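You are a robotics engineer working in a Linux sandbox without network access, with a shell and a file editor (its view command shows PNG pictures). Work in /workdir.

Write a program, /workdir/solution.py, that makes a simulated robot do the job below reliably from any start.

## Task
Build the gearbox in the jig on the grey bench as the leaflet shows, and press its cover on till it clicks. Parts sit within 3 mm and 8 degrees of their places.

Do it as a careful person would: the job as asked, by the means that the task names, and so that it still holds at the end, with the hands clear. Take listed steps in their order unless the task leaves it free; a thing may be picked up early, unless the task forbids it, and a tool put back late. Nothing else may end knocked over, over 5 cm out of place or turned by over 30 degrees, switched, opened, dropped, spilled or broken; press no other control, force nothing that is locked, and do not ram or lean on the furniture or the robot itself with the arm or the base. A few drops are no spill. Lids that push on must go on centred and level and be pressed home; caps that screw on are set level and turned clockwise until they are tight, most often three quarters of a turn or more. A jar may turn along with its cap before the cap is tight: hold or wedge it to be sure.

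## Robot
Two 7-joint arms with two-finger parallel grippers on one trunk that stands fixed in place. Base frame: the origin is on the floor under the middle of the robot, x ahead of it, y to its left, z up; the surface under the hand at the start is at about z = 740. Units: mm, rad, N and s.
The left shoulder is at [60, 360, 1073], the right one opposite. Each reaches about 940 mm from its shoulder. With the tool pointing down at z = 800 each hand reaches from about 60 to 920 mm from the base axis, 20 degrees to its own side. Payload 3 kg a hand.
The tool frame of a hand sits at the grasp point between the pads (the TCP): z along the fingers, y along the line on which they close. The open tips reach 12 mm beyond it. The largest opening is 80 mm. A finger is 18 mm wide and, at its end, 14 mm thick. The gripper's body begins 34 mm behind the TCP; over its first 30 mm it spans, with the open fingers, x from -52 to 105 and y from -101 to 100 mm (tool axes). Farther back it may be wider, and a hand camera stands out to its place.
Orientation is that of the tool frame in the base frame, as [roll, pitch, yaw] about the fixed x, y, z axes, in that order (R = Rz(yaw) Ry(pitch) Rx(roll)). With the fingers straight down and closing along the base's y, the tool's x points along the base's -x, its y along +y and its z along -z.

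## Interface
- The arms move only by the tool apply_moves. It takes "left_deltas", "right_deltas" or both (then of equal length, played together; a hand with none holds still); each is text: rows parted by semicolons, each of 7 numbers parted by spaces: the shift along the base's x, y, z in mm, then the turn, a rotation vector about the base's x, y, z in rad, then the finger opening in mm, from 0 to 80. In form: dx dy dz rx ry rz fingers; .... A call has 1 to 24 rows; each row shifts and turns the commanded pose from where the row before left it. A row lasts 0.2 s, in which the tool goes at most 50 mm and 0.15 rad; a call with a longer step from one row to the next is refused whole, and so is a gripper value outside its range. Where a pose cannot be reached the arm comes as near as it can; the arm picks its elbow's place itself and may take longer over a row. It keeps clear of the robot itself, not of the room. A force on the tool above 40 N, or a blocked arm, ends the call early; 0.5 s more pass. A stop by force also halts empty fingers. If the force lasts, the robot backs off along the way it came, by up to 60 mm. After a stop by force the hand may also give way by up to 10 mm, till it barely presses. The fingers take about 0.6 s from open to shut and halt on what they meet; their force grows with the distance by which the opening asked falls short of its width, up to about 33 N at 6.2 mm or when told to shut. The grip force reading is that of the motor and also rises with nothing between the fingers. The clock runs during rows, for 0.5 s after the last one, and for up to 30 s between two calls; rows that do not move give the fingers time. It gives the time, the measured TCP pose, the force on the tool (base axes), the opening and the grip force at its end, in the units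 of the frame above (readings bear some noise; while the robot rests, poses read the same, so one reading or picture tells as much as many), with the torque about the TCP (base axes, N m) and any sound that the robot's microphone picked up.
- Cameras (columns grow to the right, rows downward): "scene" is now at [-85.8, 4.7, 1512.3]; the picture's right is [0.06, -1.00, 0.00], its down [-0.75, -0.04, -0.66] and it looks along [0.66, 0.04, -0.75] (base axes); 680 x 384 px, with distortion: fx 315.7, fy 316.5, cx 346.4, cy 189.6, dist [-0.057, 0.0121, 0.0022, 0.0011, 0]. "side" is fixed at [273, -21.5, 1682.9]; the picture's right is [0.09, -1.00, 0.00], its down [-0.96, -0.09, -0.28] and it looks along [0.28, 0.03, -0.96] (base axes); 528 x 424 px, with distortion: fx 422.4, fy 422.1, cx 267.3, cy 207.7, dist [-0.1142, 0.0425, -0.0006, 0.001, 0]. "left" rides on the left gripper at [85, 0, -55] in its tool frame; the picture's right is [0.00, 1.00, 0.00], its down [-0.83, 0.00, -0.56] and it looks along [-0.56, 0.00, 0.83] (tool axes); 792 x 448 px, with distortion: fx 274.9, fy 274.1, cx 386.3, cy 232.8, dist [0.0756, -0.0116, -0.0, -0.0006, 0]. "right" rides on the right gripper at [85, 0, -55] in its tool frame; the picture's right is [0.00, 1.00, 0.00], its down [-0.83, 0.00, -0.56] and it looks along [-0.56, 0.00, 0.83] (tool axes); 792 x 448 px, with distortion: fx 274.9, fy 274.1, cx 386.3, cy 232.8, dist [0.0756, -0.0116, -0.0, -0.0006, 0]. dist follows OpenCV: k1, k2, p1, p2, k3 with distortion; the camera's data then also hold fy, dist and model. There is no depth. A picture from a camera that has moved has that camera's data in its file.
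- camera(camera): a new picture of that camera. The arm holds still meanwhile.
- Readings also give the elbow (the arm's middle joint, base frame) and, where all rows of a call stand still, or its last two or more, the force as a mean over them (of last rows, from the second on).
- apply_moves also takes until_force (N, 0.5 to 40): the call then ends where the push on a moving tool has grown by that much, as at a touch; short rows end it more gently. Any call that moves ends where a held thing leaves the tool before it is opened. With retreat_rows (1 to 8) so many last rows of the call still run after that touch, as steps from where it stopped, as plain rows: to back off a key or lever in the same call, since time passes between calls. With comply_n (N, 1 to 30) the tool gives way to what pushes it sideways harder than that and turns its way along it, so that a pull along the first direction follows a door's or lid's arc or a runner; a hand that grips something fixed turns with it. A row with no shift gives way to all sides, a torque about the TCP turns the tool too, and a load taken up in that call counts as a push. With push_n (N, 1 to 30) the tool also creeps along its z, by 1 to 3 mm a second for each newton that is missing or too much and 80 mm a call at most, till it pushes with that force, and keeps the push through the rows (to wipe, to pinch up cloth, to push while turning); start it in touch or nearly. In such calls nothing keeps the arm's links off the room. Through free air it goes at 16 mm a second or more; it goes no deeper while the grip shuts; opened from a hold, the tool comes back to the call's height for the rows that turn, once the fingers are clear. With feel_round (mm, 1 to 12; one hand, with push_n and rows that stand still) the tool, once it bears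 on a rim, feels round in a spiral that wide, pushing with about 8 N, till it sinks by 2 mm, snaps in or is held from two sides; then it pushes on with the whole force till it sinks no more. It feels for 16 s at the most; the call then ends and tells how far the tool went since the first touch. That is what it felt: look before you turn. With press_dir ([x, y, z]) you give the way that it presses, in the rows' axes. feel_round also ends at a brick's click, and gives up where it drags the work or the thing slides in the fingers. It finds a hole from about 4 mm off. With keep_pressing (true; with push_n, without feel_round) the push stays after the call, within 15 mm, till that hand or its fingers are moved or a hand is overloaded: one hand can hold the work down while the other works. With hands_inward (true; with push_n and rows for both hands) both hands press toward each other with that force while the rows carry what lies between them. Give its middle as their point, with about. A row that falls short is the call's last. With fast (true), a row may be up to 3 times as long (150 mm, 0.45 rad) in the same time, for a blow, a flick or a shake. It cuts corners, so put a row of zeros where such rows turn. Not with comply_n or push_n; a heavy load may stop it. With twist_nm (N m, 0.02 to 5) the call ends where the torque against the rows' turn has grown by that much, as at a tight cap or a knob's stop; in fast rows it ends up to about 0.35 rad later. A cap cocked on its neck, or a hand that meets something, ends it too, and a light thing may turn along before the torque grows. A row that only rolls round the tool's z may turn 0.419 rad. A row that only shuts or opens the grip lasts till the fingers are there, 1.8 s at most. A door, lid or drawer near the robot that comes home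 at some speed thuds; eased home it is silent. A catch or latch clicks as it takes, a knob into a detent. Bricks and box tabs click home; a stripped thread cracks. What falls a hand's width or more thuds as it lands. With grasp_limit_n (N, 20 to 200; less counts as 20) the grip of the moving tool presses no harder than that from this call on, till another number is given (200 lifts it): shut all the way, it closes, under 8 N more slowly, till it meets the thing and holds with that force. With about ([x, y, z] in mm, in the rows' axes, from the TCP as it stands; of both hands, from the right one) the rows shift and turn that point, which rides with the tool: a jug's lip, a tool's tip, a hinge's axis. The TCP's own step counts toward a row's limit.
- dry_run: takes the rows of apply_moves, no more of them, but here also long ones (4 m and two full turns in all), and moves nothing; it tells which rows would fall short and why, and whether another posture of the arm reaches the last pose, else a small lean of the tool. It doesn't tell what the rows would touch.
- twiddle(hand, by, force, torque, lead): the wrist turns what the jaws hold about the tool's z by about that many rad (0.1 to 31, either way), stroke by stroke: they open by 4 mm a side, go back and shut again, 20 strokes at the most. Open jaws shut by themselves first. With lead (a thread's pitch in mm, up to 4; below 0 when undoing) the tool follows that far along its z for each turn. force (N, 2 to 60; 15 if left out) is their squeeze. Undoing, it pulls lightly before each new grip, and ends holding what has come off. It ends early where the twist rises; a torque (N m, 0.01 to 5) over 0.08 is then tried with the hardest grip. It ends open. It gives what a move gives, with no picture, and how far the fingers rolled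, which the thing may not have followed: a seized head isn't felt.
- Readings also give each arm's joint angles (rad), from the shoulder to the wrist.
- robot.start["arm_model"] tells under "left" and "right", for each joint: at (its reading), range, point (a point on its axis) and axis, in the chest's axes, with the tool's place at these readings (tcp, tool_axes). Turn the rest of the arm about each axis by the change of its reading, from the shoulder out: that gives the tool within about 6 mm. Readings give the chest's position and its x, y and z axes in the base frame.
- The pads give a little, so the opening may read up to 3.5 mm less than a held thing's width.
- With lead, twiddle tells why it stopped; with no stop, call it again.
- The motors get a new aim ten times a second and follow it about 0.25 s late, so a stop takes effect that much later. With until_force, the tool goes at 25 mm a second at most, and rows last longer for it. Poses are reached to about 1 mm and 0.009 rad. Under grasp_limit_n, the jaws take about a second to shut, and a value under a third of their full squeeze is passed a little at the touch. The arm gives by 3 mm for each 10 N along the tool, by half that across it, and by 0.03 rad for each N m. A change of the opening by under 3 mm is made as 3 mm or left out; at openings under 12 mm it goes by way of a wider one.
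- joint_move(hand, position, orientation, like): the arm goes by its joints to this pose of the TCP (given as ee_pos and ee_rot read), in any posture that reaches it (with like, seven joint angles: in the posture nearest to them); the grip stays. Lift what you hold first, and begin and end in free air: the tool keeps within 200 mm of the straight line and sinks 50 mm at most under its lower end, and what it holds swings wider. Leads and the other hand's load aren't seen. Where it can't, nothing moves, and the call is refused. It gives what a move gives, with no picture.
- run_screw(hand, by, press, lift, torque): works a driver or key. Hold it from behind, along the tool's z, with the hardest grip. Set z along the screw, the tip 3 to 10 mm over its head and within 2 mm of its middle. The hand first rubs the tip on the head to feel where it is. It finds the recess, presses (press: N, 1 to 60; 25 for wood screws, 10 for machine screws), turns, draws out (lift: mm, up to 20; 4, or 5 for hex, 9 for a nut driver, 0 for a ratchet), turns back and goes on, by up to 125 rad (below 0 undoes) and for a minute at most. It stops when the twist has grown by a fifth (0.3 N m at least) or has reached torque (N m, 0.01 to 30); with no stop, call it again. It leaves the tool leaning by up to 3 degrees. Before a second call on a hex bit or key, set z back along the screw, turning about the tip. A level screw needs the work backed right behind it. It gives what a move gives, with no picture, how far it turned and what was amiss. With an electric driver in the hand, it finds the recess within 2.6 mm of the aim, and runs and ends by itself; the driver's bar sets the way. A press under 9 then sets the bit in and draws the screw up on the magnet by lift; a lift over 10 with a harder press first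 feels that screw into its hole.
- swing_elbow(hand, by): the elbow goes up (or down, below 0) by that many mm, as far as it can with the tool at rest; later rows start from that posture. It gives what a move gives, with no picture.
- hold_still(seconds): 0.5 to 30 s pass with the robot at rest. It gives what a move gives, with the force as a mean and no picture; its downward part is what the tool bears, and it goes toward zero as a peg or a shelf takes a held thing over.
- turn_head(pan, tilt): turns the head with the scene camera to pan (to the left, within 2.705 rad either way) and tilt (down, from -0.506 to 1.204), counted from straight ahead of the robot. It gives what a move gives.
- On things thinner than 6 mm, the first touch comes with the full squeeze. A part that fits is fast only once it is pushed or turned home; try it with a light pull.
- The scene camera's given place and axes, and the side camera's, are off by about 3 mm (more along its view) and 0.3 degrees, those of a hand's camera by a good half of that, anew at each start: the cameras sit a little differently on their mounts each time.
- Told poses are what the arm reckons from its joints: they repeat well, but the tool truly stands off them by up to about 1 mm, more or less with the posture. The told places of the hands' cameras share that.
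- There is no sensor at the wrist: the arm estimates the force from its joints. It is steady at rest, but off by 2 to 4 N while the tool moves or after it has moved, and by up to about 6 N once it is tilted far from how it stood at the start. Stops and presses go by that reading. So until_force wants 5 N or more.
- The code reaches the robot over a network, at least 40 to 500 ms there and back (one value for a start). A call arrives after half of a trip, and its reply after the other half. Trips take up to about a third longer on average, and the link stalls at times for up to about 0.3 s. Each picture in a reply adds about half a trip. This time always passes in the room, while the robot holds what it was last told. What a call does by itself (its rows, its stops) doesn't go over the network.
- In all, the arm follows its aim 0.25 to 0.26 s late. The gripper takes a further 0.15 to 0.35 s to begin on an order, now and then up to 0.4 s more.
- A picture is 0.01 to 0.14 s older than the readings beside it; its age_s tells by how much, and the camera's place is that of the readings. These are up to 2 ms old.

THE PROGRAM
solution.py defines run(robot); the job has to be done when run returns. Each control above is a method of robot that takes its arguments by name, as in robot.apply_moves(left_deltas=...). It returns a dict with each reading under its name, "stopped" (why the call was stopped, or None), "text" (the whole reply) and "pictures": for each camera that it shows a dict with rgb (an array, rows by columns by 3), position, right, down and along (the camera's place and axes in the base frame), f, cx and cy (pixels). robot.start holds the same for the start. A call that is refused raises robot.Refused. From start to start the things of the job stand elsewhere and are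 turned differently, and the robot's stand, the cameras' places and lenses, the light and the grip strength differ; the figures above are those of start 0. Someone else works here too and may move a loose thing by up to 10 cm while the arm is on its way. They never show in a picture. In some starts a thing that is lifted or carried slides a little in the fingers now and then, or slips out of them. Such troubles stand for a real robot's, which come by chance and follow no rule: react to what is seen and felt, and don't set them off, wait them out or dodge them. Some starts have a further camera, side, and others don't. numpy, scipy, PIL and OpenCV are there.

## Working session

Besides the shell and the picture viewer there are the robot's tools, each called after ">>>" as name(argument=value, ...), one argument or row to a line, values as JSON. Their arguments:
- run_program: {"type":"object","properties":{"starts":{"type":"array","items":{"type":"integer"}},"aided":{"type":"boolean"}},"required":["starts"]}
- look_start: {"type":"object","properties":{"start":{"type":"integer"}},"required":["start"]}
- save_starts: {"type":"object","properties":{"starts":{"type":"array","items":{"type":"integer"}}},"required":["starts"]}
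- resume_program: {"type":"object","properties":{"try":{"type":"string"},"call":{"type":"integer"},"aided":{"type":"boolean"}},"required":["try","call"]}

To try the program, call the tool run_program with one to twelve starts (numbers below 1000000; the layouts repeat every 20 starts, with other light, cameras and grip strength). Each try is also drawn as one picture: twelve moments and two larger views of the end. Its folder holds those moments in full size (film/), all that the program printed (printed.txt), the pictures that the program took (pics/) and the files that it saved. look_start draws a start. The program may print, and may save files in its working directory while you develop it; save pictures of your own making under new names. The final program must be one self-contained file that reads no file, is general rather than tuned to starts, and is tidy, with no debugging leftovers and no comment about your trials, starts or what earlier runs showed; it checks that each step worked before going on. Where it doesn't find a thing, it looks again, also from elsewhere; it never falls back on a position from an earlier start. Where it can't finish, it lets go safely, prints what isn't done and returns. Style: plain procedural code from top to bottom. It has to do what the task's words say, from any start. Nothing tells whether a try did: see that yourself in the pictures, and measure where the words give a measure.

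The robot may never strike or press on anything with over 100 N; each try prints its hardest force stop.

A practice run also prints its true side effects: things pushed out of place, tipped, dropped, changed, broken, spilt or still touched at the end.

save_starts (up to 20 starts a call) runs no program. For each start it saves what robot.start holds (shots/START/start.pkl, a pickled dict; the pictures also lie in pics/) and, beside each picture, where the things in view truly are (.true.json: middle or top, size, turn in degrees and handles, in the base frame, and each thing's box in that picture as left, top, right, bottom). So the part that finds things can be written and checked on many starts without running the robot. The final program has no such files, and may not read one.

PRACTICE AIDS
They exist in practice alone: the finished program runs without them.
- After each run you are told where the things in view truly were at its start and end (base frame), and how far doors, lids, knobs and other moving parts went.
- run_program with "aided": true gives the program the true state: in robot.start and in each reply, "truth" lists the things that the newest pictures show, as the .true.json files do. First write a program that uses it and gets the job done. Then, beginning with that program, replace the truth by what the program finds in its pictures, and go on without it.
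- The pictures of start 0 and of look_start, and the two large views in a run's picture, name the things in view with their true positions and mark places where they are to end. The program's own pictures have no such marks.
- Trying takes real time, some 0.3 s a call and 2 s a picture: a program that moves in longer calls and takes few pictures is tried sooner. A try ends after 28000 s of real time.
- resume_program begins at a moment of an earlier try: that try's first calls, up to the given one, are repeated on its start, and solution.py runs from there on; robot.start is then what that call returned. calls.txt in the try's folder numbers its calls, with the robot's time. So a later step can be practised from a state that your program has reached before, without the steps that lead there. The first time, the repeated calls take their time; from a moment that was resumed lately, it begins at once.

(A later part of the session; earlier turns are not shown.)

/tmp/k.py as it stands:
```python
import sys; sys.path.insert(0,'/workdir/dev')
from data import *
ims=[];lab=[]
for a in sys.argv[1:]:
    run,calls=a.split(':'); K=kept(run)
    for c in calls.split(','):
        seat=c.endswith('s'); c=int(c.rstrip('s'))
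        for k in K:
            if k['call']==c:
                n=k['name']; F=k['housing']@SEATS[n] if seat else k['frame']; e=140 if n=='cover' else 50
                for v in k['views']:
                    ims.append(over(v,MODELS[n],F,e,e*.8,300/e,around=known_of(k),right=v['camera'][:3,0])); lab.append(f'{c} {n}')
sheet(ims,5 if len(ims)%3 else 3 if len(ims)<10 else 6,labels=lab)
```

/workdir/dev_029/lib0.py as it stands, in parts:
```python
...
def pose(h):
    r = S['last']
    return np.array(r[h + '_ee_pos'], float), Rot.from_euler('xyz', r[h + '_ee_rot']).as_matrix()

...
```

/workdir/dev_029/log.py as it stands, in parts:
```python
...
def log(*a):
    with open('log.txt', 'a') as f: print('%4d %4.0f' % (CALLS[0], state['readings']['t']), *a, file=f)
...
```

>>> run_program(
  starts=[42,43,45,46,47,49,50,51],
  aided=true,
)

```text
start 42: the program ran to its end; ended at 1052 s after 759 calls; force stops 0; side effects: none; picture: runs/031_start42/film.png
truly, at the start (base frame, mm): pinion motor middle [585.0, 301.0, 748.0], turned 87.0 degrees; yellow crown gear middle [727.0, 33.0, 745.0], turned -119.0 degrees; blue spur gear middle [625.0, 247.0, 760.0], turned -90.0 degrees; green cam gear middle [625.0, 163.0, 760.0], turned -90.0 degrees; white plunger middle [625.0, -110.0, 757.0], turned 90.0 degrees; black lever middle [524.0, -109.0, 747.0], turned -74.0 degrees; labelled cover middle [682.0, -182.0, 744.0], turned -82.0 degrees; open housing middle [665.0, 30.0, 754.0], turned -90.0 degrees; orange fish middle [780.0, -310.0, 759.0], turned -140.0 degrees; gearbox leaflet middle [925.0, -48.0, 873.0], turned -101.0 degrees; pond disc middle [650.0, -355.0, 754.0], turned -90.0 degrees; orange fish middle [780.0, -354.0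, 759.0], turned -90.0 degrees; orange fish middle [780.0, -398.0, 759.0], turned -40.0 degrees; purple fish middle [780.0, -442.0, 759.0], turned -115.0 degrees
truly, at the end (base frame, mm): pinion motor middle [666.0, 68.0, 757.0], turned -91.0 degrees; yellow crown gear middle [666.0, 48.0, 758.0], turned -90.0 degrees; green cam gear middle [665.0, 31.0, 758.0], turned -90.0 degrees; white plunger middle [664.0, -5.0, 754.0], turned 90.0 degrees; black lever middle [671.0, 13.0, 757.0], turned -90.0 degrees; labelled cover middle [665.0, 31.0, 764.0], turned -90.0 degrees; game motor middle [616.0, -731.0, 748.0], turned -4.0 degrees; game tub middle [665.0, -569.0, 755.0], turned -90.0 degrees
The gearbox is built and its cover has clicked.

start 43: the program ran to its end; ended at 625 s after 529 calls; force stops 0; side effects: none; picture: runs/031_start43/film.png
truly, at the start (base frame, mm): pinion motor middle [569.0, -111.0, 748.0], turned -70.0 degrees; yellow crown gear middle [655.0, -194.0, 745.0], turned 126.0 degrees; blue spur gear middle [675.0, 97.0, 760.0], turned -90.0 degrees; green cam gear middle [675.0, 13.0, 760.0], turned -90.0 degrees; white plunger middle [675.0, -260.0, 757.0], turned 90.0 degrees; black lever middle [700.0, -257.0, 748.0], turned -128.0 degrees; labelled cover middle [775.0, -324.0, 754.0], turned -92.0 degrees; pond disc middle [700.0, -505.0, 754.0], turned -90.0 degrees; orange fish middle [830.0, -460.0, 759.0], turned -140.0 degrees; orange fish middle [830.0, -504.0, 759.0], turned -90.0 degrees; orange fish middle [830.0, -548.0, 759.0], turned -40.0 degrees; purple fish middle [830.0, -592.0, 759.0], turned -115.0 degrees; open housing middle [715.0, -120.0, 754.0], turned -90.0 degrees
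truly, at the end (base frame, mm): pinion motor middle [726.0, -80.0, 765.0], turned -107.0 degrees; yellow crown gear middle [720.0, -99.0, 766.0], turned -108.0 degrees; blue spur gear middle [718.0, -107.0, 766.0], turned -107.0 degrees; green cam gear middle [716.0, -119.0, 764.0], turned -84.0 degrees; white plunger middle [675.0, -260.0, 757.0], turned 90.0 degrees; black lever middle [700.0, -257.0, 748.0], turned -128.0 degrees; labelled cover middle [775.0, -324.0, 754.0], turned -92.0 degrees; pond disc middle [700.0, -505.0, 754.0], turned -90.0 degrees
Not finished: the cam gear is not in its place.

start 45: the program ran to its end; ended at 750 s after 507 calls; force stops 0; side effects: none; picture: runs/031_start45/film.png
truly, at the start (base frame, mm): pinion motor middle [494.0, 156.0, 748.0], turned 74.0 degrees; yellow crown gear middle [521.0, -63.0, 745.0], turned -56.0 degrees; blue spur gear middle [575.0, 197.0, 760.0], turned -90.0 degrees; green cam gear middle [575.0, 113.0, 760.0], turned -90.0 degrees; white plunger middle [575.0, -160.0, 757.0], turned 90.0 degrees; black lever middle [575.0, 44.0, 746.0], turned -133.0 degrees; labelled cover middle [631.0, -186.0, 744.0], turned -94.0 degrees; open housing middle [615.0, -20.0, 754.0], turned -90.0 degrees; pond disc middle [600.0, -405.0, 754.0], turned -90.0 degrees; orange fish middle [730.0, -360.0, 759.0], turned -140.0 degrees; orange fish middle [730.0, -404.0, 759.0], turned -90.0 degrees; orange fish middle [730.0, -448.0, 759.0], turned -40.0 degrees; gearbox leaflet middle [839.0, -17.0, 873.0], turned -94.0 degrees
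truly, at the end (base frame, mm): pinion motor middle [615.0, 18.0, 757.0], turned -90.0 degrees; yellow crown gear middle [615.0, -2.0, 758.0], turned -89.0 degrees; blue spur gear middle [615.0, -11.0, 758.0], turned -91.0 degrees; green cam gear middle [615.0, -19.0, 758.0], turned -91.0 degrees; white plunger middle [614.0, -56.0, 754.0], turned 92.0 degrees; black lever middle [575.0, 44.0, 746.0], turned -133.0 degrees; labelled cover middle [631.0, -186.0, 744.0], turned -94.0 degrees; game tub middle [615.0, -620.0, 755.0], turned -90.0 degrees; game motor middle [566.0, -781.0, 748.0], turned -4.0 degrees; pond disc middle [600.0, -405.0, 754.0], turned -90.0 degrees; purple fish middle [730.0, -580.0, 759.0], turned -15.0 degrees; purple fish middle [730.0, -536.0, 759.0], turned -65.0 degrees
Not finished: the plunger is not in its place.

start 46: the program ran to its end; ended at 1273 s after 708 calls; force stops 0; side effects: none; picture: runs/031_start46/film.png
truly, at the start (base frame, mm): pinion motor middle [504.0, 156.0, 748.0], turned 102.0 degrees; yellow crown gear middle [735.0, 118.0, 745.0], turned 48.0 degrees; blue spur gear middle [575.0, 197.0, 760.0], turned -90.0 degrees; green cam gear middle [575.0, 113.0, 760.0], turned -90.0 degrees; white plunger middle [575.0, -160.0, 757.0], turned 90.0 degrees; black lever middle [664.0, -26.0, 743.0], turned -146.0 degrees; labelled cover middle [739.0, -158.0, 744.0], turned -88.0 degrees; open housing middle [615.0, -20.0, 754.0], turned -90.0 degrees; pond disc middle [600.0, -405.0, 754.0], turned -90.0 degrees; orange fish middle [730.0, -360.0, 759.0], turned -140.0 degrees; orange fish middle [730.0, -404.0, 759.0], turned -90.0 degrees
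truly, at the end (base frame, mm): pinion motor middle [615.0, 18.0, 757.0], turned -90.0 degrees; yellow crown gear middle [615.0, -3.0, 758.0], turned -90.0 degrees; blue spur gear middle [615.0, -11.0, 758.0], turned -88.0 degrees; green cam gear middle [616.0, -20.0, 758.0], turned -91.0 degrees; white plunger middle [614.0, -56.0, 754.0], turned 91.0 degrees; black lever middle [621.0, -38.0, 757.0], turned -90.0 degrees; labelled cover middle [615.0, -20.0, 764.0], turned -90.0 degrees; game tub middle [615.0, -620.0, 755.0], turned -90.0 degrees; game motor middle [566.0, -781.0, 748.0], turned -4.0 degrees; pond disc middle [600.0, -405.0, 754.0], turned -90.0 degrees; purple fish middle [730.0, -580.0, 759.0], turned -15.0 degrees; purple fish middle [730.0, -536.0, 759.0], turned -65.0 degrees
The gearbox is built and its cover has clicked.

start 47: the program ran to its end; ended at 655 s after 447 calls; force stops 0; side effects: none; picture: runs/031_start47/film.png
truly, at the start (base frame, mm): pinion motor middle [540.0, 194.0, 748.0], turned 160.0 degrees; yellow crown gear middle [727.0, 16.0, 745.0], turned 161.0 degrees; blue spur gear middle [575.0, 97.0, 760.0], turned -90.0 degrees; green cam gear middle [575.0, 13.0, 760.0], turned -90.0 degrees; white plunger middle [575.0, -260.0, 757.0], turned 90.0 degrees; black lever middle [682.0, -77.0, 747.0], turned -20.0 degrees; labelled cover middle [628.0, -328.0, 744.0], turned -96.0 degrees; pond disc middle [600.0, -505.0, 754.0], turned -90.0 degrees; open housing middle [615.0, -120.0, 754.0], turned -90.0 degrees; orange fish middle [730.0, -460.0, 759.0], turned -140.0 degrees; orange fish middle [730.0, -504.0, 759.0], turned -90.0 degrees; orange fish middle [730.0, -548.0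, 759.0], turned -40.0 degrees; small parts carton middle [945.0, 430.0, 805.0], turned -94.0 degrees
truly, at the end (base frame, mm): pinion motor middle [616.0, -82.0, 757.0], turned -90.0 degrees; yellow crown gear middle [615.0, -101.0, 758.0], turned -90.0 degrees; blue spur gear middle [615.0, -110.0, 758.0], turned -89.0 degrees; green cam gear middle [616.0, -118.0, 758.0], turned -90.0 degrees; white plunger middle [615.0, -155.0, 754.0], turned 90.0 degrees; black lever middle [621.0, -137.0, 757.0], turned -91.0 degrees; labelled cover middle [616.0, -119.0, 764.0], turned -90.0 degrees; pond disc middle [600.0, -505.0, 754.0], turned -90.0 degrees; game tub middle [615.0, -720.0, 755.0], turned -90.0 degrees; game motor middle [566.0, -881.0, 748.0], turned -4.0 degrees; purple fish middle [730.0, -592.0, 759.0], turned -115.0 degrees; purple fish middle [730.0, -636.0, 759.0], turned -65.0 degrees; orange fish middle [730.0, -548.0, 759.0], turned -40.0 degrees
The gearbox is built and its cover has clicked.

start 49: the program ran to its end; ended at 778 s after 513 calls; force stops 0; side effects: none; picture: runs/031_start49/film.png
truly, at the start (base frame, mm): pinion motor middle [442.0, 297.0, 748.0], turned -120.0 degrees; yellow crown gear middle [737.0, 90.0, 745.0], turned 13.0 degrees; blue spur gear middle [575.0, 247.0, 760.0], turned -90.0 degrees; green cam gear middle [575.0, 163.0, 760.0], turned -90.0 degrees; white plunger middle [575.0, -110.0, 757.0], turned 90.0 degrees; black lever middle [498.0, 99.0, 747.0], turned -109.0 degrees; labelled cover middle [720.0, -38.0, 744.0], turned -95.0 degrees; open housing middle [615.0, 30.0, 754.0], turned -90.0 degrees; gearbox leaflet middle [883.0, 18.0, 873.0], turned -97.0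 degrees; orange fish middle [730.0, -310.0, 759.0], turned -140.0 degrees; orange fish middle [730.0, -354.0, 759.0], turned -90.0 degrees; pond disc middle [600.0, -355.0, 754.0], turned -90.0 degrees; orange fish middle [730.0, -398.0, 759.0], turned -40.0 degrees
truly, at the end (base frame, mm): pinion motor middle [615.0, 67.0, 757.0], turned -90.0 degrees; yellow crown gear middle [616.0, 48.0, 758.0], turned -90.0 degrees; green cam gear middle [616.0, 30.0, 758.0], turned -89.0 degrees; white plunger middle [615.0, -6.0, 754.0], turned 90.0 degrees; black lever middle [621.0, 12.0, 757.0], turned -89.0 degrees; labelled cover middle [615.0, 30.0, 764.0], turned -90.0 degrees; game motor middle [566.0, -731.0, 748.0], turned -4.0 degrees; game tub middle [615.0, -570.0, 755.0], turned -90.0 degrees; pond disc middle [600.0, -355.0, 754.0], turned -90.0 degrees; purple fish middle [730.0, -530.0, 759.0], turned -15.0 degrees
The gearbox is built and its cover has clicked.

start 50: the program ran to its end; ended at 887 s after 577 calls; force stops 0; side effects: none; picture: runs/031_start50/film.png
truly, at the start (base frame, mm): pinion motor middle [597.0, 108.0, 748.0], turned -96.0 degrees; yellow crown gear middle [783.0, 163.0, 745.0], turned 127.0 degrees; blue spur gear middle [675.0, 297.0, 760.0], turned -90.0 degrees; green cam gear middle [675.0, 213.0, 760.0], turned -90.0 degrees; white plunger middle [675.0, -60.0, 757.0], turned 90.0 degrees; black lever middle [699.0, -123.0, 747.0], turned 87.0 degrees; labelled cover middle [737.0, -106.0, 744.0], turned -83.0 degrees; pond disc middle [700.0, -305.0, 754.0], turned -90.0 degrees; orange fish middle [830.0, -260.0, 759.0], turned -140.0 degrees; orange fish middle [830.0, -304.0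, 759.0], turned -90.0 degrees; orange fish middle [830.0, -348.0, 759.0], turned -40.0 degrees; open housing middle [715.0, 80.0, 754.0], turned -90.0 degrees; purple fish middle [830.0, -392.0, 759.0], turned -115.0 degrees; purple fish middle [830.0, -436.0, 759.0], turned -65.0 degrees; game tub middle [715.0, -519.0, 755.0], turned -90.0 degrees; purple fish middle [830.0, -480.0, 759.0], turned -15.0 degrees
truly, at the end (base frame, mm): pinion motor middle [715.0, 119.0, 757.0], turned -90.0 degrees; yellow crown gear middle [715.0, 99.0, 758.0], turned -90.0 degrees; blue spur gear middle [716.0, 90.0, 758.0], turned -89.0 degrees; green cam gear middle [716.0, 81.0, 758.0], turned -90.0 degrees; white plunger middle [715.0, 45.0, 754.0], turned 92.0 degrees; black lever middle [721.0, 63.0, 757.0], turned -90.0 degrees; labelled cover middle [715.0, 81.0, 764.0], turned -91.0 degrees; game motor middle [666.0, -680.0, 748.0], turned -4.0 degrees; game tub middle [715.0, -519.0, 755.0], turned -90.0 degrees
The gearbox is built and its cover has clicked.

start 51: the program ran to its end; ended at 408 s after 298 calls; force stops 0; side effects: none; picture: runs/031_start51/film.png
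truly, at the start (base frame, mm): pinion motor middle [700.0, 174.0, 748.0], turned -172.0 degrees; yellow crown gear middle [600.0, 126.0, 745.0], turned 139.0 degrees; blue spur gear middle [625.0, 247.0, 760.0], turned -90.0 degrees; green cam gear middle [625.0, 163.0, 760.0], turned -90.0 degrees; white plunger middle [625.0, -110.0, 757.0], turned 90.0 degrees; black lever middle [715.0, 5.0, 747.0], turned 1.0 degrees; labelled cover middle [673.0, -185.0, 744.0], turned -96.0 degrees; pond disc middle [650.0, -355.0, 754.0], turned -90.0 degrees; open housing middle [665.0, 30.0, 754.0], turned -90.0 degrees; orange fish middle [780.0, -310.0, 759.0], turned -140.0 degrees; orange fish middle [780.0, -354.0, 759.0], turned -90.0 degrees; orange fish middle [780.0, -398.0, 759.0], turned -40.0 degrees; purple fish middle [780.0, -442.0, 759.0], turned -115.0 degrees; gearbox leaflet middle [896.0, 80.0, 873.0], turned -96.0 degrees
truly, at the end (base frame, mm): pinion motor middle [664.0, 68.0, 757.0], turned -90.0 degrees; yellow crown gear middle [665.0, 48.0, 758.0], turned -91.0 degrees; blue spur gear middle [665.0, 39.0, 758.0], turned -90.0 degrees; green cam gear middle [665.0, 31.0, 758.0], turned -90.0 degrees; white plunger middle [665.0, -7.0, 754.0], turned 90.0 degrees; black lever middle [715.0, 5.0, 747.0], turned 1.0 degrees; labelled cover middle [673.0, -185.0, 744.0], turned -96.0 degrees; game motor middle [616.0, -731.0, 748.0], turned -4.0 degrees; game tub middle [665.0, -570.0, 755.0], turned -90.0 degrees
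Not finished: the plunger is not in its place.
```

```bash
cd /workdir; cat > /tmp/l.sh <<'E'
# usage: l.sh run from to
tail -n +4 /workdir/runs/$1/log.txt | awk -v a=${2:-0} -v b=${3:-9999} '$1>=a && $1<=b' | grep -v "${4:-   hand}" | sed 's/ H \[.*//; s/; the commanded pose.*//; s/  */ /g; s/\[ /[/g; s/the force on the tool changed by as much as was asked/touch/; s/apply_moves//' | cut -c1-190
E
for s in 51 45; do echo == $s; sh /tmp/l.sh 031_start$s | grep "plunger\|!!\|\.\. "; done; echo == 43; sh /tmp/l.sh 031_start43 0 330
```

```text
== 51
 236 319 look plunger right ['0.63'] at [624.9 -110.2 757.1] moved [0.4 -1.5 -0.1 -2.2 10.4 13.8] T[0.1 0.2 -0.1] y90 t0
 238 319 plan plunger right RELAY c27.2 (30, 36) take [635.9 -110.4 765.1] y178 p-27 r0 put [538.6 30. 759.1] y-179 p50 r0 drop -7.6
 269 366 look plunger right ['0.93'] at [542.1 30.4 744.8] moved [-0.3 1.5 -2.3 -16.1 -1.8 -0.2] T[-0.1 -0.4 -0.8] y91 t117
 271 366 plan plunger right seat c1.5 (7.5, 13.5) take [542.1 32. 756.7] y90 p-1 r0 put [665.3 -4.2 774.6] y89 p0 r0 drop 7.5
 296 396 look plunger right ['0.77', '0.84'] SEAT [-1.1 -0.2 0.6 -80.5 0.4 -0. ] T[-0.3 -0. -1.8] y90 t84
 296 396 NO PLAN plunger
 296 396 .. nudge ['plunger'] False
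== 45
 119 189 !!  {} stopped in row 4 (left hand): the held thing left the tool
 119 191 .. travel ['left', 'crown gear'] False
 324 458 look plunger left ['0.97'] at [574.9 -159.8 757. ] moved [0.8 0.7 -1. -0. 0.9 -0.4] T[0.1 -0.2 -0. ] y90 t0
 326 458 plan plunger left seat c1.6 (7.5, 13.5) take [574.8 -157.7 768.9] y-89 p0 r0 put [614.9 -53.2 773.4] y-89 p0 r0 drop 7.5
 335 470 !!  {} stopped in row 1 (left hand): the held thing left the tool
 338 474 .. take ['plunger'] None
 355 500 look plunger right ['0.29', '0.95'] at [610.4 -154.7 744.7] moved [5. -35.6 -12.3 179.2 15.2 0.3] T[-0.4 -0.3 -0.7] y101 t180
 362 520 look plunger right ['1.03'] at [610.2 -154.7 744.7] moved [-0. -0.2 0. 1.2 0.1 -0.5] T[-0.2 -0.3 -0.7] y101 t180
 362 520 NO PLAN plunger
 366 527 !!  {'until_force': 6} stopped in row 2 (right hand): touch
 367 531 .. nudge ['plunger'] True
 376 543 look plunger right ['0.48'] at [612.9 -139.8 743.8] moved [0.4 3.3 1.4 -29.9 -6.1 4.8] T[-2.9 10.8 0.2] y97 t180
 376 543 .. look_at ['plunger', 'right'] False
 407 607 look plunger right ['0.97'] at [611. -129.2 745. ] moved [-0.9 3. -2.2 3.4 6. 9.7] T[-1. 0.2 -1. ] y97 t180
 407 607 .. search ['plunger'] True
 409 607 .. in_reach ['right'] False
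 412 614 .. in_reach ['left'] False
 421 626 look plunger right ['0.96'] at [611.1 -129.1 744.5] moved [0. 0.5 -0.1 1.2 -0.2 0. ] T[-1.1 0.1 -0.5] y97 t180
 423 626 plan plunger right RELAY c70.8 (30, 33.5) take [605.6 -130.3 756.8] y8 p2 r1 put [492. -30. 756.4] y0 p0 r0 drop -11.2
 453 670 look plunger right ['0.75'] at [496.8 -30.4 744.5] moved [-0.6 -0.3 0.5 6.3 -2.3 0.9] T[-0.8 0.4 -0.5] y90 t180
 455 670 plan plunger right RELAY c31.2 (30, 36) take [494.7 -30.2 756.7] y2 p-23 r0 put [508.6 -30. 755.8] y0 p43 r0 drop -6.2
 480 711 look plunger right ['0.97'] at [500.2 -30.3 745.1] moved [0.1 -0.6 -4.8 15.8 -1.5 -3. ] T[-0.2 0.3 -1.1] y88 t117
 482 711 plan plunger right seat c1.5 (7.5, 13.5) take [500.3 -28.6 757.1] y87 p-1 r0 put [615.7 -54. 774.8] y90 p0 r0 drop 7.5
 505 743 look plunger right ['0.94'] SEAT [-0.5 0.9 0.6 -32.3 -1.6 0.1] T[-0.6 0.2 -2.2] y92 t117
 505 743 NO PLAN plunger
 505 743 .. nudge ['plunger'] False
== 43
 39 41 ready [] 2
 55 88 look motor right ['0.56', '0.51'] at [568.5 -111.1 747.9] moved [-0.8 -1.2 1.2 -0.1 -1.3 0.7] T[0.3 0.6 0.1] y-70 t0
 57 88 plan motor right seat c1.0 (20, 26) take [567.7 -109.1 758.3] y110 p1 r0 put [715.1 -80.1 773.1] y89 p0 r0 drop 6.0
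 84 124 look motor right ['0.76'] SEAT [0.2 0.5 0.3 0. -1.3 -0.5] T[0.6 0. -0.2] y-91 t0
 101 144 look crown gear right ['0.95'] at [655.1 -194.6 744.9] moved [0.1 0. -1.5 -0.1 -0.6 -1.5] T[-0.1 0.6 0.1] y126 t22
 103 144 plan crown gear right seat c2.1 (2.2, 8.2) take [653.5 -193.3 762.2] y-54 p0 r-14 put [720.1 -103.5 777.7] y89 p0 r0 drop 4.0
 165 214 look crown gear right ['0.87'] SEAT [0.5 -0.3 0.5 -2.3 -0.4 0.4] T[0.3 0.2 -0.5] y-90 t22
 181 230 look spur gear right ['1.01'] at [675.2 97. 760.8] moved [0.2 -0.7 0.7 12.8 0.2 -5. ] T[-0.2 0. -0.8] y-90 t0
 183 230 plan spur gear right seat c12.4 (2.3, 8.3) take [670.4 92.6 776.1] y88 p0 r-3 put [711.5 -114.7 777.7] y89 p0 r0 drop 4.0
 213 266 look spur gear right ['0.96'] SEAT [0.2 0.1 -0.2 -1.6 -0.5 0.6] T[-0.1 -0.8 0.1] y-90 t68
 229 283 look cam gear right ['0.87'] at [675.5 13.1 759.9] moved [-0.1 -0.5 -0.5 2.2 0. -0.5] T[-0.5 -0.1 0.1] y-90 t0
 231 283 plan cam gear right seat c7.0 (11.7, 17.7) take [667.2 13.1 770.6] y0 p0 r0 put [706.6 -118.7 776.3] y0 p0 r0 drop 7.5
 255 307 !!  {} stopped in row 4 (right hand): the held thing left the tool
 257 311 .. take ['cam gear'] None
 267 325 look cam gear right ['0.84', '0.80'] at [674.2 14.1 759.3] moved [-1. -1.3 -0.6 -3.2 -0.2 6.8] T[0.8 -0.1 -0.3] y-84 t18
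 269 325 plan cam gear right seat c11.4 (11.7, 17.7) take [666.5 13.2 770.4] y-172 p-3 r0 put [706.6 -118.7 776.3] y179 p0 r0 drop 7.5
 280 342 !!  {} stopped in row 4 (right hand): the held thing left the tool
 282 346 .. take ['cam gear'] None
 292 359 look cam gear right ['0.88'] at [675.1 13.8 759.5] moved [0.5 0.8 0.3 1. 0. -0.4] T[-0.1 0.2 -0.5] y-84 t18
 294 359 plan cam gear right seat c12.3 (11.7, 17.7) take [667.2 12.8 770.5] y6 p2 r0 put [706.6 -118.7 776.3] y0 p0 r0 drop 7.5
 302 368 !!  {} stopped in row 3 (right hand): the held thing left the tool
 304 372 .. take ['cam gear'] None
 314 385 look cam gear right ['0.88'] at [674.2 13.5 759.3] moved [0.2 -1. -0.2 -0.8 0. -0.8] T[0.8 0.5 -0.3] y-85 t18
 316 385 plan cam gear right seat c11.4 (11.7, 17.7) take [666.4 12.7 770.5] y-174 p-3 r0 put [706.6 -118.7 776.3] y179 p0 r0 drop 7.5
```

```bash
cd /workdir; sh /tmp/l.sh 031_start43 229 600 xxx | cut -c1-170; sed -n 232,257p runs/031_start43/calls.txt | tr '\n' ';'
```

```text
 229 283 look cam gear right ['0.87'] at [675.5 13.1 759.9] moved [-0.1 -0.5 -0.5 2.2 0. -0.5] T[-0.5 -0.1 0.1] y-90 t0
 231 283 plan cam gear right seat c7.0 (11.7, 17.7) take [667.2 13.1 770.6] y0 p0 r0 put [706.6 -118.7 776.3] y0 p0 r0 drop 7.5
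 234 288 hand [0.1 0.1 -0.2] [0. -0. 0.] 0.51 gap 18.3 T[-0.5 -0.1 0.1] y-90 t0 
 254 307 hand [-0. -0.5 0.4] [-0.3 -0. 0.4] 0.13 gap 10.3 T[-0.6 0.7 -0.9] y-84 t18 
 255 307 !!  {} stopped in row 4 (right hand): the held thing left the tool
 257 311 .. take ['cam gear'] None
 267 325 look cam gear right ['0.84', '0.80'] at [674.2 14.1 759.3] moved [-1. -1.3 -0.6 -3.2 -0.2 6.8] T[0.8 -0.1 -0.3] y-84 t18
 269 325 plan cam gear right seat c11.4 (11.7, 17.7) take [666.5 13.2 770.4] y-172 p-3 r0 put [706.6 -118.7 776.3] y179 p0 r0 drop 7.5
 272 335 hand [0.1 -0.2 0.3] [0. 0.1 0.1] 0.65 gap 17.2 T[0.8 -0.1 -0.3] y-84 t18 
 279 342 hand [-0. -0.3 0.2] [0.4 -0. -0.1] 0.26 gap 10.6 T[0.7 0.1 -0.3] y-84 t18 
 280 342 !!  {} stopped in row 4 (right hand): the held thing left the tool
 282 346 .. take ['cam gear'] None
 292 359 look cam gear right ['0.88'] at [675.1 13.8 759.5] moved [0.5 0.8 0.3 1. 0. -0.4] T[-0.1 0.2 -0.5] y-84 t18
 294 359 plan cam gear right seat c12.3 (11.7, 17.7) take [667.2 12.8 770.5] y6 p2 r0 put [706.6 -118.7 776.3] y0 p0 r0 drop 7.5
 297 364 hand [0. -0.1 -0. ] [-0.5 -0.1 -0.1] 0.53 gap 17.8 T[-0.1 0.2 -0.5] y-84 t18 
 301 368 hand [-0.1 -0.2 0.1] [0.6 0.1 -0.3] 0.21 gap 10.6 T[-0.2 0.2 -0.6] y-84 t18 
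 302 368 !!  {} stopped in row 3 (right hand): the held thing left the tool
 304 372 .. take ['cam gear'] None
 314 385 look cam gear right ['0.88'] at [674.2 13.5 759.3] moved [0.2 -1. -0.2 -0.8 0. -0.8] T[0.8 0.5 -0.3] y-85 t18
 316 385 plan cam gear right seat c11.4 (11.7, 17.7) take [666.4 12.7 770.5] y-174 p-3 r0 put [706.6 -118.7 776.3] y179 p0 r0 drop 7.5
 319 390 hand [-0.1 -0.3 0.3] [0.1 0.2 0. ] 0.66 gap 17.4 T[0.8 0.5 -0.3] y-85 t18 
 326 396 hand [0.6 -0.3 0.2] [0.3 0. -0.2] 0.16 gap 10.1 T[0.9 -0.5 0.7] y-89 t18 
 329 400 hand [0.8 -0. 0.1] [1.9 -0.1 -1. ] 0.42 gap 10.1 T[0.3 0. 0.3] y-93 t19 Hagain [0.5 -0.4 -0. ] 0.86
 343 419 look cam gear right ['1.01'] SEAT [1.3 0.5 1.8 -8.6 -1.1 6.7] T[0.5 -0.2 -0.9] y-87 t24
 345 419 plan cam gear right seat c3.5 (12.2, 18.2) take [714.6 -121.9 774.3] y96 p0 r1 put [713.5 -120.7 776.3] y89 p0 r0 drop 4.0
 348 423 hand [0.1 0.1 -0.2] [-0.3 -0.3 0.1] 0.90 gap 18.0 T[0.5 -0.2 -0.9] y-87 t24 Hagain [0.3 -0.4 0.1] 0.92
 354 429 hand [0.1 -0.4 0.1] [-0.7 -0.1 0.3] 0.76 gap 11.4 T[0.3 -0.3 -1.1] y-83 t22 Hagain [0.1 -0.5 0.1] 0.92
 355 429 !!  {} stopped in row 4 (right hand): the held thing left the tool
 357 433 .. take ['cam gear'] None
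 366 441 .. fit_housing ['right'] False
 366 441 look cam gear right ['0.91'] SEAT [1. 3. 5. -21.2 -2.2 8.7] T[0.1 -0.4 -0.1] y-90 t32
 368 441 plan cam gear right seat c5.3 (12.2, 18.2) take [720.3 -121.3 777.4] y98 p0 r14 put [713.5 -120.7 776.3] y89 p0 r0 drop 4.0
 371 445 hand [-0.2 0.1 -1.2] [-0.4 -0.2 0.9] 0.94 gap 18.7 T[0.1 -0.4 -0.1] y-90 t32 Hagain [-1.4 -1.2 0.4] 0.88
 376 450 hand [0.1 -0.2 -0.5] [0.1 0.3 -0.6] 0.68 gap 11.4 T[-0.1 -0.5 -0.2] y-86 t30 Hagain [-2.8 -1.9 -0.2] 0.82
 379 454 hand [0.2 -0.4 -0.6] [-2.6 -0.2 -0.4] 0.75 gap 11.4 T[-0.7 -0.1 0.2] y-91 t24 Hagain [-0. -1.7 -0.2] 0.04
 380 454 !!  {'until_force': 8} stopped in row 2 (right hand): touch
 389 467 .. fit_housing ['right'] False
 389 467 look cam gear right ['0.99'] SEAT [0.9 0.9 9.6 -2.8 -0.6 -0.1] T[0.1 -0.5 -0.7] y-92 t25
 391 467 plan cam gear right seat c2.1 (12.2, 18.2) take [715. -124.4 781.3] y89 p-11 r2 put [713.5 -120.7 776.3] y89 p0 r0 drop 4.0
 394 471 hand [-0.1 0.2 0.1] [-0.1 -0.3 0.4] 0.84 gap 18.0 T[0.1 -0.5 -0.7] y-92 t25 Hagain [0.6 -0.3 -3.8] 0.10
 410 487 hand [2.2 -1.9 -2.6] [-3.2 -0. -1.3] 0.21 gap 8.6 T[-4.2 0.6 -3.7] y-82 t20 Hagain [-0.1 -2.6 -0.1] 0.03
 412 490 .. take ['cam gear'] None
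 421 497 .. fit_housing ['right'] False
 421 497 look cam gear right ['0.79', '0.78'] SEAT [0.5 -1.4 6.7 10.3 -0.1 5.7] T[0.4 0.1 -0.8] y-81 t21
 423 497 plan cam gear right seat c1.6 (12.2, 18.2) take [709.8 -121.5 778.5] y95 p0 r-10 put [713.5 -120.7 776.3] y89 p0 r0 drop 4.0
 426 505 hand [0.1 -0. -0.5] [2. -0.8 0.8] 0.93 gap 18.5 T[0.4 0.1 -0.8] y-81 t21 Hagain [-0.1 -0.9 -2.9] 0.06
 428 508 .. settle ['right'] False
 429 509 .. take ['cam gear'] None
 438 516 .. fit_housing ['right'] False
 438 516 look cam gear right ['0.91'] SEAT [2.2 -1.9 6.4 12. -0.2 4. ] T[-0.1 -0.2 -0.5] y-83 t20
 440 516 plan cam gear right seat c2.2 (12.2, 18.2) take [708.6 -120.1 778.2] y93 p11 r-11 put [713.5 -120.7 776.3] y89 p0 r0 drop 4.0
 443 521 hand [-0. -0.2 -0.5] [-0.1 0.8 1.1] 0.91 gap 18.5 T[-0.1 -0.2 -0.5] y-83 t20 Hagain [-1.6 -1.8 -6.3] 0.10
 444 521 !!  {'until_force': 10} stopped in row 2 (right hand): touch
 445 523 .. take ['cam gear'] None
 454 531 .. fit_housing ['right'] False
 454 531 look cam gear right ['0.85', '0.81'] SEAT [2. -0.6 6.6 15. -0.2 3.2] T[0.6 -0.4 -0.7] y-83 t20
 456 531 plan cam gear right seat c3.1 (12.2, 18.2) take [709.3 -122.9 778. ] y93 p0 r-15 put [713.5 -120.7 776.3] y89 p0 r0 drop 4.0
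 459 540 hand [0.1 -0.1 0.3] [-1.2 -0.5 0.3] 0.93 gap 18.7 T[0.6 -0.4 -0.7] y-83 t20 Hagain [0.2 0.6 -1.9] 0.08
 460 540 !!  {'until_force': 10} stopped in row 2 (right hand): touch
 461 543 .. take ['cam gear'] None
 470 551 .. fit_housing ['right'] False
 470 551 look cam gear right ['0.87'] SEAT [2. 1.3 6.2 14.1 -0.2 3.2] T[-0.3 -0.4 -0.3] y-83 t20
 472 551 plan cam gear right seat c4.6 (12.2, 18.2) take [713.5 -125.6 777.4] y94 p-11 r-7 put [713.5 -120.7 776.3] y89 p0 r0 drop 4.0
 475 555 hand [0.1 0.3 0.5] [-0.3 -0.2 0.6] 0.83 gap 17.8 T[-0.3 -0.4 -0.3] y-83 t20 Hagain [0.5 -0.5 -3.5] 0.08
 476 555 !!  {'until_force': 10} stopped in row 2 (right hand): touch
 477 558 .. take ['cam gear'] None
 486 567 .. fit_housing ['right'] False
 486 567 look cam gear right ['0.85', '0.79'] SEAT [0.6 1.8 6.6 14.6 -0.2 3.1] T[0.2 0.2 -0.7] y-83 t20
 488 567 plan cam gear right seat c4.6 (12.2, 18.2) take [711.9 -121.5 778.1] y92 p0 r-14 put [713.5 -120.7 776.3] y89 p0 r0 drop 4.0
 491 575 hand [0.2 -0.3 0.1] [-0. -0.3 0.1] 0.93 gap 18.0 T[0.2 0.2 -0.7] y-83 t20 Hagain [-5.8 -1.3 -0.4] 0.12
 493 578 .. take ['cam gear'] None
 502 587 .. fit_housing ['right'] False
 502 587 look cam gear right ['0.85', '0.80'] SEAT [0.5 1.9 6.1 14.8 -0.2 3. ] T[0.1 -0.9 -0.2] y-83 t20
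 504 587 plan cam gear right seat c6.3 (12.2, 18.2) take [711.9 -121.4 777.5] y92 p0 r-14 put [713.5 -120.7 776.3] y89 p0 r0 drop 4.0
 507 595 hand [-0.1 -0.1 -0.9] [-0.8 -0.3 0.3] 0.92 gap 18.3 T[0.1 -0.9 -0.2] y-83 t20 Hagain [-5.6 -1.1 -0.3] 0.12
 508 595 !!  {'until_force': 10} stopped in row 2 (right hand): touch
 509 598 .. take ['cam gear'] None
 518 606 .. fit_housing ['right'] False
 518 606 look cam gear right ['0.85', '0.80'] SEAT [0.5 3.2 6.3 14.6 -0.3 2.6] T[-0.2 0.1 -0.4] y-83 t20
 520 606 plan cam gear right seat c6.5 (12.2, 18.2) take [716.6 -121.2 778.2] y92 p0 r0 put [713.5 -120.7 776.3] y89 p0 r0 drop 4.0
 523 615 hand [0.2 0.2 0.6] [-1.8 -0.5 1. ] 0.87 gap 17.6 T[-0.2 0.1 -0.4] y-83 t20 Hagain [-0.5 -1.7 -1.6] 0.09
 526 618 .. settle ['right'] False
 527 620 .. take ['cam gear'] None
 529 625 end 816
232 285.6 s apply_moves;233 287.6 s apply_moves;234 287.7 s camera;235 289.2 s apply_moves;236 290.2 s apply_moves;237 291.2 s apply_moves;238 292.2 s apply_moves;239 293.2 s apply_moves;240 294.2 s apply_moves;241 295.2 s apply_moves;242 296.2 s apply_moves;243 297.1 s apply_moves;244 298.1 s apply_moves;245 299.1 s apply_moves;246 300.1 s apply_moves;247 301.1 s apply_moves;248 302.0 s apply_moves;249 303.0 s apply_moves;250 304.0 s apply_moves;251 305.0 s apply_moves;252 306.0 s apply_moves;253 307.4 s apply_moves;254 307.4 s camera;255 308.7 s apply_moves;256 309.9 s apply_moves;257 311.3 s apply_moves;
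```

```bash
cd /workdir; for s in 42 45 46 47 49 50 51; do echo == $s; sh /tmp/l.sh 031_start$s 0 9999 xxx | grep -A4 "plan cam" | grep -v "plan" | cut -c1-130; done; python /tmp/k.py 031_start43:234,254,267,279,326,329,343
```

```text
== 42
 248 339 hand [-0. -0.1 -0.1] [-0.1 -0.3 -0. ] 0.80 gap 17.6 T[-0.1 -0.4 -0.4] y-90 t0 
 255 346 hand [-0.1 -0.3 0.2] [0.2 0.1 0.1] 0.28 gap 10.1 T[-0.1 -0.3 -0.4] y-90 t1 
 258 350 hand [-0.1 0.1 0.1] [-1.2 -0.1 -0.1] 0.42 gap 10.1 T[-0.1 -0.6 -0.3] y-90 t1 Hagain [-0.1 -0. -0.4] 0.72
 279 375 look cam gear left ['1.00'] SEAT [2.7 1. 1.5 -8. -1.1 14.3] T[-0.2 -0.4 -1. ] y-109 t77
 284 380 hand [0.1 0.2 1.1] [1.1 -0.4 0.9] 0.96 gap 18.2 T[-0.2 -0.4 -1. ] y-109 t77 Hagain [0.3 0.4 -0.2] 0.82
 289 385 hand [1. -0.6 0.6] [-4.2 0.7 0.2] 0.91 gap 9.0 T[1.2 0.8 -1.2] y-126 t84 Hagain [0.1 0.6 -0.1] 0.60
 291 388 .. take ['cam gear'] None
 302 404 look cam gear right ['1.02'] SEAT [2. 0.8 1.6 -6.2 -0.9 15.1] T[0.2 -0.5 -0.9] y-124 t84
 307 408 hand [0.1 0.2 -0.3] [-0.3 -0.4 0.2] 0.97 gap 17.9 T[0.2 -0.5 -0.9] y-124 t84 Hagain [-0.3 -0.6 -0.2] 0.99
 313 414 !!  {} stopped in row 2 (right hand): the held thing left the tool
 314 416 hand [-1. 0.3 1.7] [1. -0.4 -0.2] 0.62 gap 8.0 T[1.5 -0.1 -1.1] y-121 t83 Hagain [-0.4 -0.3 0.1] 0.91
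 316 419 .. take ['cam gear'] None
--
 330 432 hand [-0.2 -0.2 -0.4] [-0.1 -0.5 -0. ] 0.96 gap 18.2 T[0.3 -0.5 -0.9] y-116 t83 Hagain [0.2 0.2 -0. ] 0.99
 340 442 hand [-0.5 -0.1 0.2] [-3. -0.4 -1.4] 0.71 gap 9.4 T[0.8 -0.3 -1.1] y-117 t82 Hagain [-0.1 0. -0. ] 0.99
 342 446 .. take ['cam gear'] None
 353 463 look cam gear left ['0.98'] SEAT [2.8 1.1 0.9 -6.2 -1.1 16.6] T[0.1 0.1 -0.4] y-113 t82
 358 467 hand [-0. 0.2 1.8] [0.8 -1. 0.4] 0.95 gap 17.8 T[0.1 0.1 -0.4] y-113 t82 Hagain [0.2 -0.1 -0. ] 1.00
 383 492 hand [-0.3 -0.1 1. ] [-3.6 0.3 0.3] 0.94 gap 11.5 T[0.1 0.2 -0.6] y-91 t83 Hagain [0.2 -0.2 -0.1] 1.00
 386 496 hand [-0.1 -0.1 2. ] [-2.1 1.8 -0.9] 0.98 gap 11.5 T[-0.2 -0.3 -0.9] y-113 t83 Hagain [-2.8 -1.7 0.6] 0.10
 387 496 !!  {'until_force': 8} stopped in row 2 (left hand): touch
--
 401 517 hand [-0.1 0.2 1.2] [0.1 0.4 -0.7] 0.82 gap 18.6 T[-0.4 0.5 -0.3] y-3 t89 Hagain [2. -0.9 -0.1] 0.76
 408 524 hand [1. -3.1 1.3] [-6.4 0.7 0.2] 0.97 gap 9.1 T[1.4 0.7 -4. ] y-90 t68 Hagain [0.5 -1.1 0.2] 0.97
 410 527 .. take ['cam gear'] None
 420 543 look cam gear right ['1.02'] SEAT [-0.5 -1. -0.1 0.1 -0.1 0.3] T[0.1 -0.5 -0.1] y-90 t68
== 45
 279 401 hand [-0.1 -0. 0. ] [-0.4 -0.1 0.3] 0.75 gap 18.2 T[0.2 -0.2 0.1] y-90 t0 
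 290 414 hand [-0.2 -0.1 0. ] [0.2 -0.1 -0.1] 0.26 gap 10.5 T[0.3 -0.7 0.2] y-91 t1 
 293 418 hand [-0.1 0.3 -0.1] [-0.8 -0. -0.3] 0.44 gap 10.5 T[0.2 0. 0.2] y-91 t1 Hagain [0.1 0.1 0.2] 0.61
 308 440 look cam gear left ['0.99'] SEAT [0.5 -0. 0.1 -0.3 -0.3 -1.4] T[0.3 0. 0. ] y-91 t22
== 46
 331 597 hand [-0. -0. 0.2] [-0.2 0.5 0.4] 0.65 gap 17.9 T[0.4 0.1 0.4] y-90 t0 
 343 614 hand [-0.2 -0.2 0.2] [0.2 -0. -0.3] 0.45 gap 10.4 T[0.4 0.4 0.4] y-89 t1 
 346 619 hand [-0.1 0.2 -0. ] [-0.3 -0.1 -0.2] 0.58 gap 10.4 T[0.2 0.2 0.5] y-90 t1 Hagain [-0. 0.5 0.3] 0.82
 359 643 look cam gear left ['1.00'] SEAT [0.3 0.2 0.2 1. 0.1 -1.1] T[0. 0.7 -0.1] y-91 t22
== 47
 241 356 hand [0. 0.5 -0.5] [-0.6 0.1 0.3] 0.67 gap 17.7 T[-0.2 -0.2 0.1] y-90 t0 
 247 362 hand [-0. 0.3 -0.2] [0. -0.1 0.2] 0.34 gap 10.1 T[-0.3 -0.1 0.1] y-90 t1 
 250 366 hand [-0.1 0.7 -0.3] [-1.4 0. -0.1] 0.43 gap 10.1 T[0.2 -0.5 -0.4] y-91 t0 Hagain [0.3 -0.2 0.1] 0.82
 262 383 look cam gear left ['1.00'] SEAT [-0.4 0.2 0.2 0.8 -0.1 -0.8] T[-0.9 0.1 -0.4] y-90 t22
== 49
 183 287 hand [-0.1 -0.3 0.1] [-0.6 0.2 -0.2] 0.77 gap 17.6 T[-1. -0.2 -0.5] y-90 t0 
 188 294 hand [0. -0. 0.] [0.1 -0. 0.2] 0.20 gap 10.1 T[-0.9 -0.3 -0.5] y-90 t1 
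 191 298 hand [-0.1 0.3 -0.1] [0.3 -0.1 0.2] 0.42 gap 10.1 T[-0.9 0. -0.3] y-90 t2 
 210 326 look cam gear left ['0.75', '0.71'] at [473.9 0.4 744.9] moved [-0.2 0.7 -1.2 -10.6 0.2 -2.3] T[0.1 0.6 0.1] y-89 t17
 215 336 hand [0.1 -0.4 0.6] [-1.1 -0.4 -0.1] 0.53 gap 18.7 T[0.1 0.6 0.1] y-89 t17 
 225 348 hand [-0.1 -0.4 -0.6] [-0.6 0.3 -0.1] 0.33 gap 11.5 T[-0.7 0.7 0.1] y-89 t19 
 228 353 hand [-0.1 -0.6 1.1] [-1.6 1.3 -0.3] 0.87 gap 11.5 T[-0.5 1.4 -0.6] y-89 t15 Hagain [-0.8 -0.2 -0.2] 0.67
 245 376 look cam gear left ['0.91'] SEAT [0.1 0.3 0.2 -0.9 0.3 0.7] T[0.1 0.5 -0.8] y-89 t22
== 50
 221 325 hand [-0.2 0.1 -0. ] [-0.5 0.6 -0.2] 0.79 gap 17.8 T[-0.5 -0.5 -0.1] y-90 t0 
 227 332 hand [0. -0. -0.] [0.3 0.1 0.2] 0.30 gap 9.9 T[-0.5 -0.6 -0.1] y-90 t1 
 230 337 hand [0. 0.4 -0.2] [-0.9 -0.3 0. ] 0.49 gap 9.9 T[-1. 0.3 -0.8] y-90 t1 Hagain [0.1 0.3 0.3] 0.66
 242 356 look cam gear left ['1.00'] SEAT [0.7 0.2 0.1 0.6 -0.1 -0.2] T[-1. 0.2 -0.2] y-90 t22
== 51
 199 270 hand [-0.1 0.1 -0.1] [-0.4 -0.1 -0.1] 0.57 gap 18.0 T[-0.3 -0.2 0.1] y-90 t0 
 208 279 hand [-0. -0. -0.] [0.1 -0.1 0.2] 0.23 gap 10.4 T[-0.3 -0.4 0.1] y-89 t1 
 211 283 hand [-0. 0.4 -0.2] [-0.4 -0. -0.1] 0.40 gap 10.4 T[-0.3 -0.7 -0. ] y-90 t1 Hagain [0.1 -0.2 0.1] 0.65
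 225 301 look cam gear left ['0.99'] SEAT [-0.1 0.2 -0. 1.2 -0.1 0. ] T[-0.2 0.1 -0.2] y-90 t22
```

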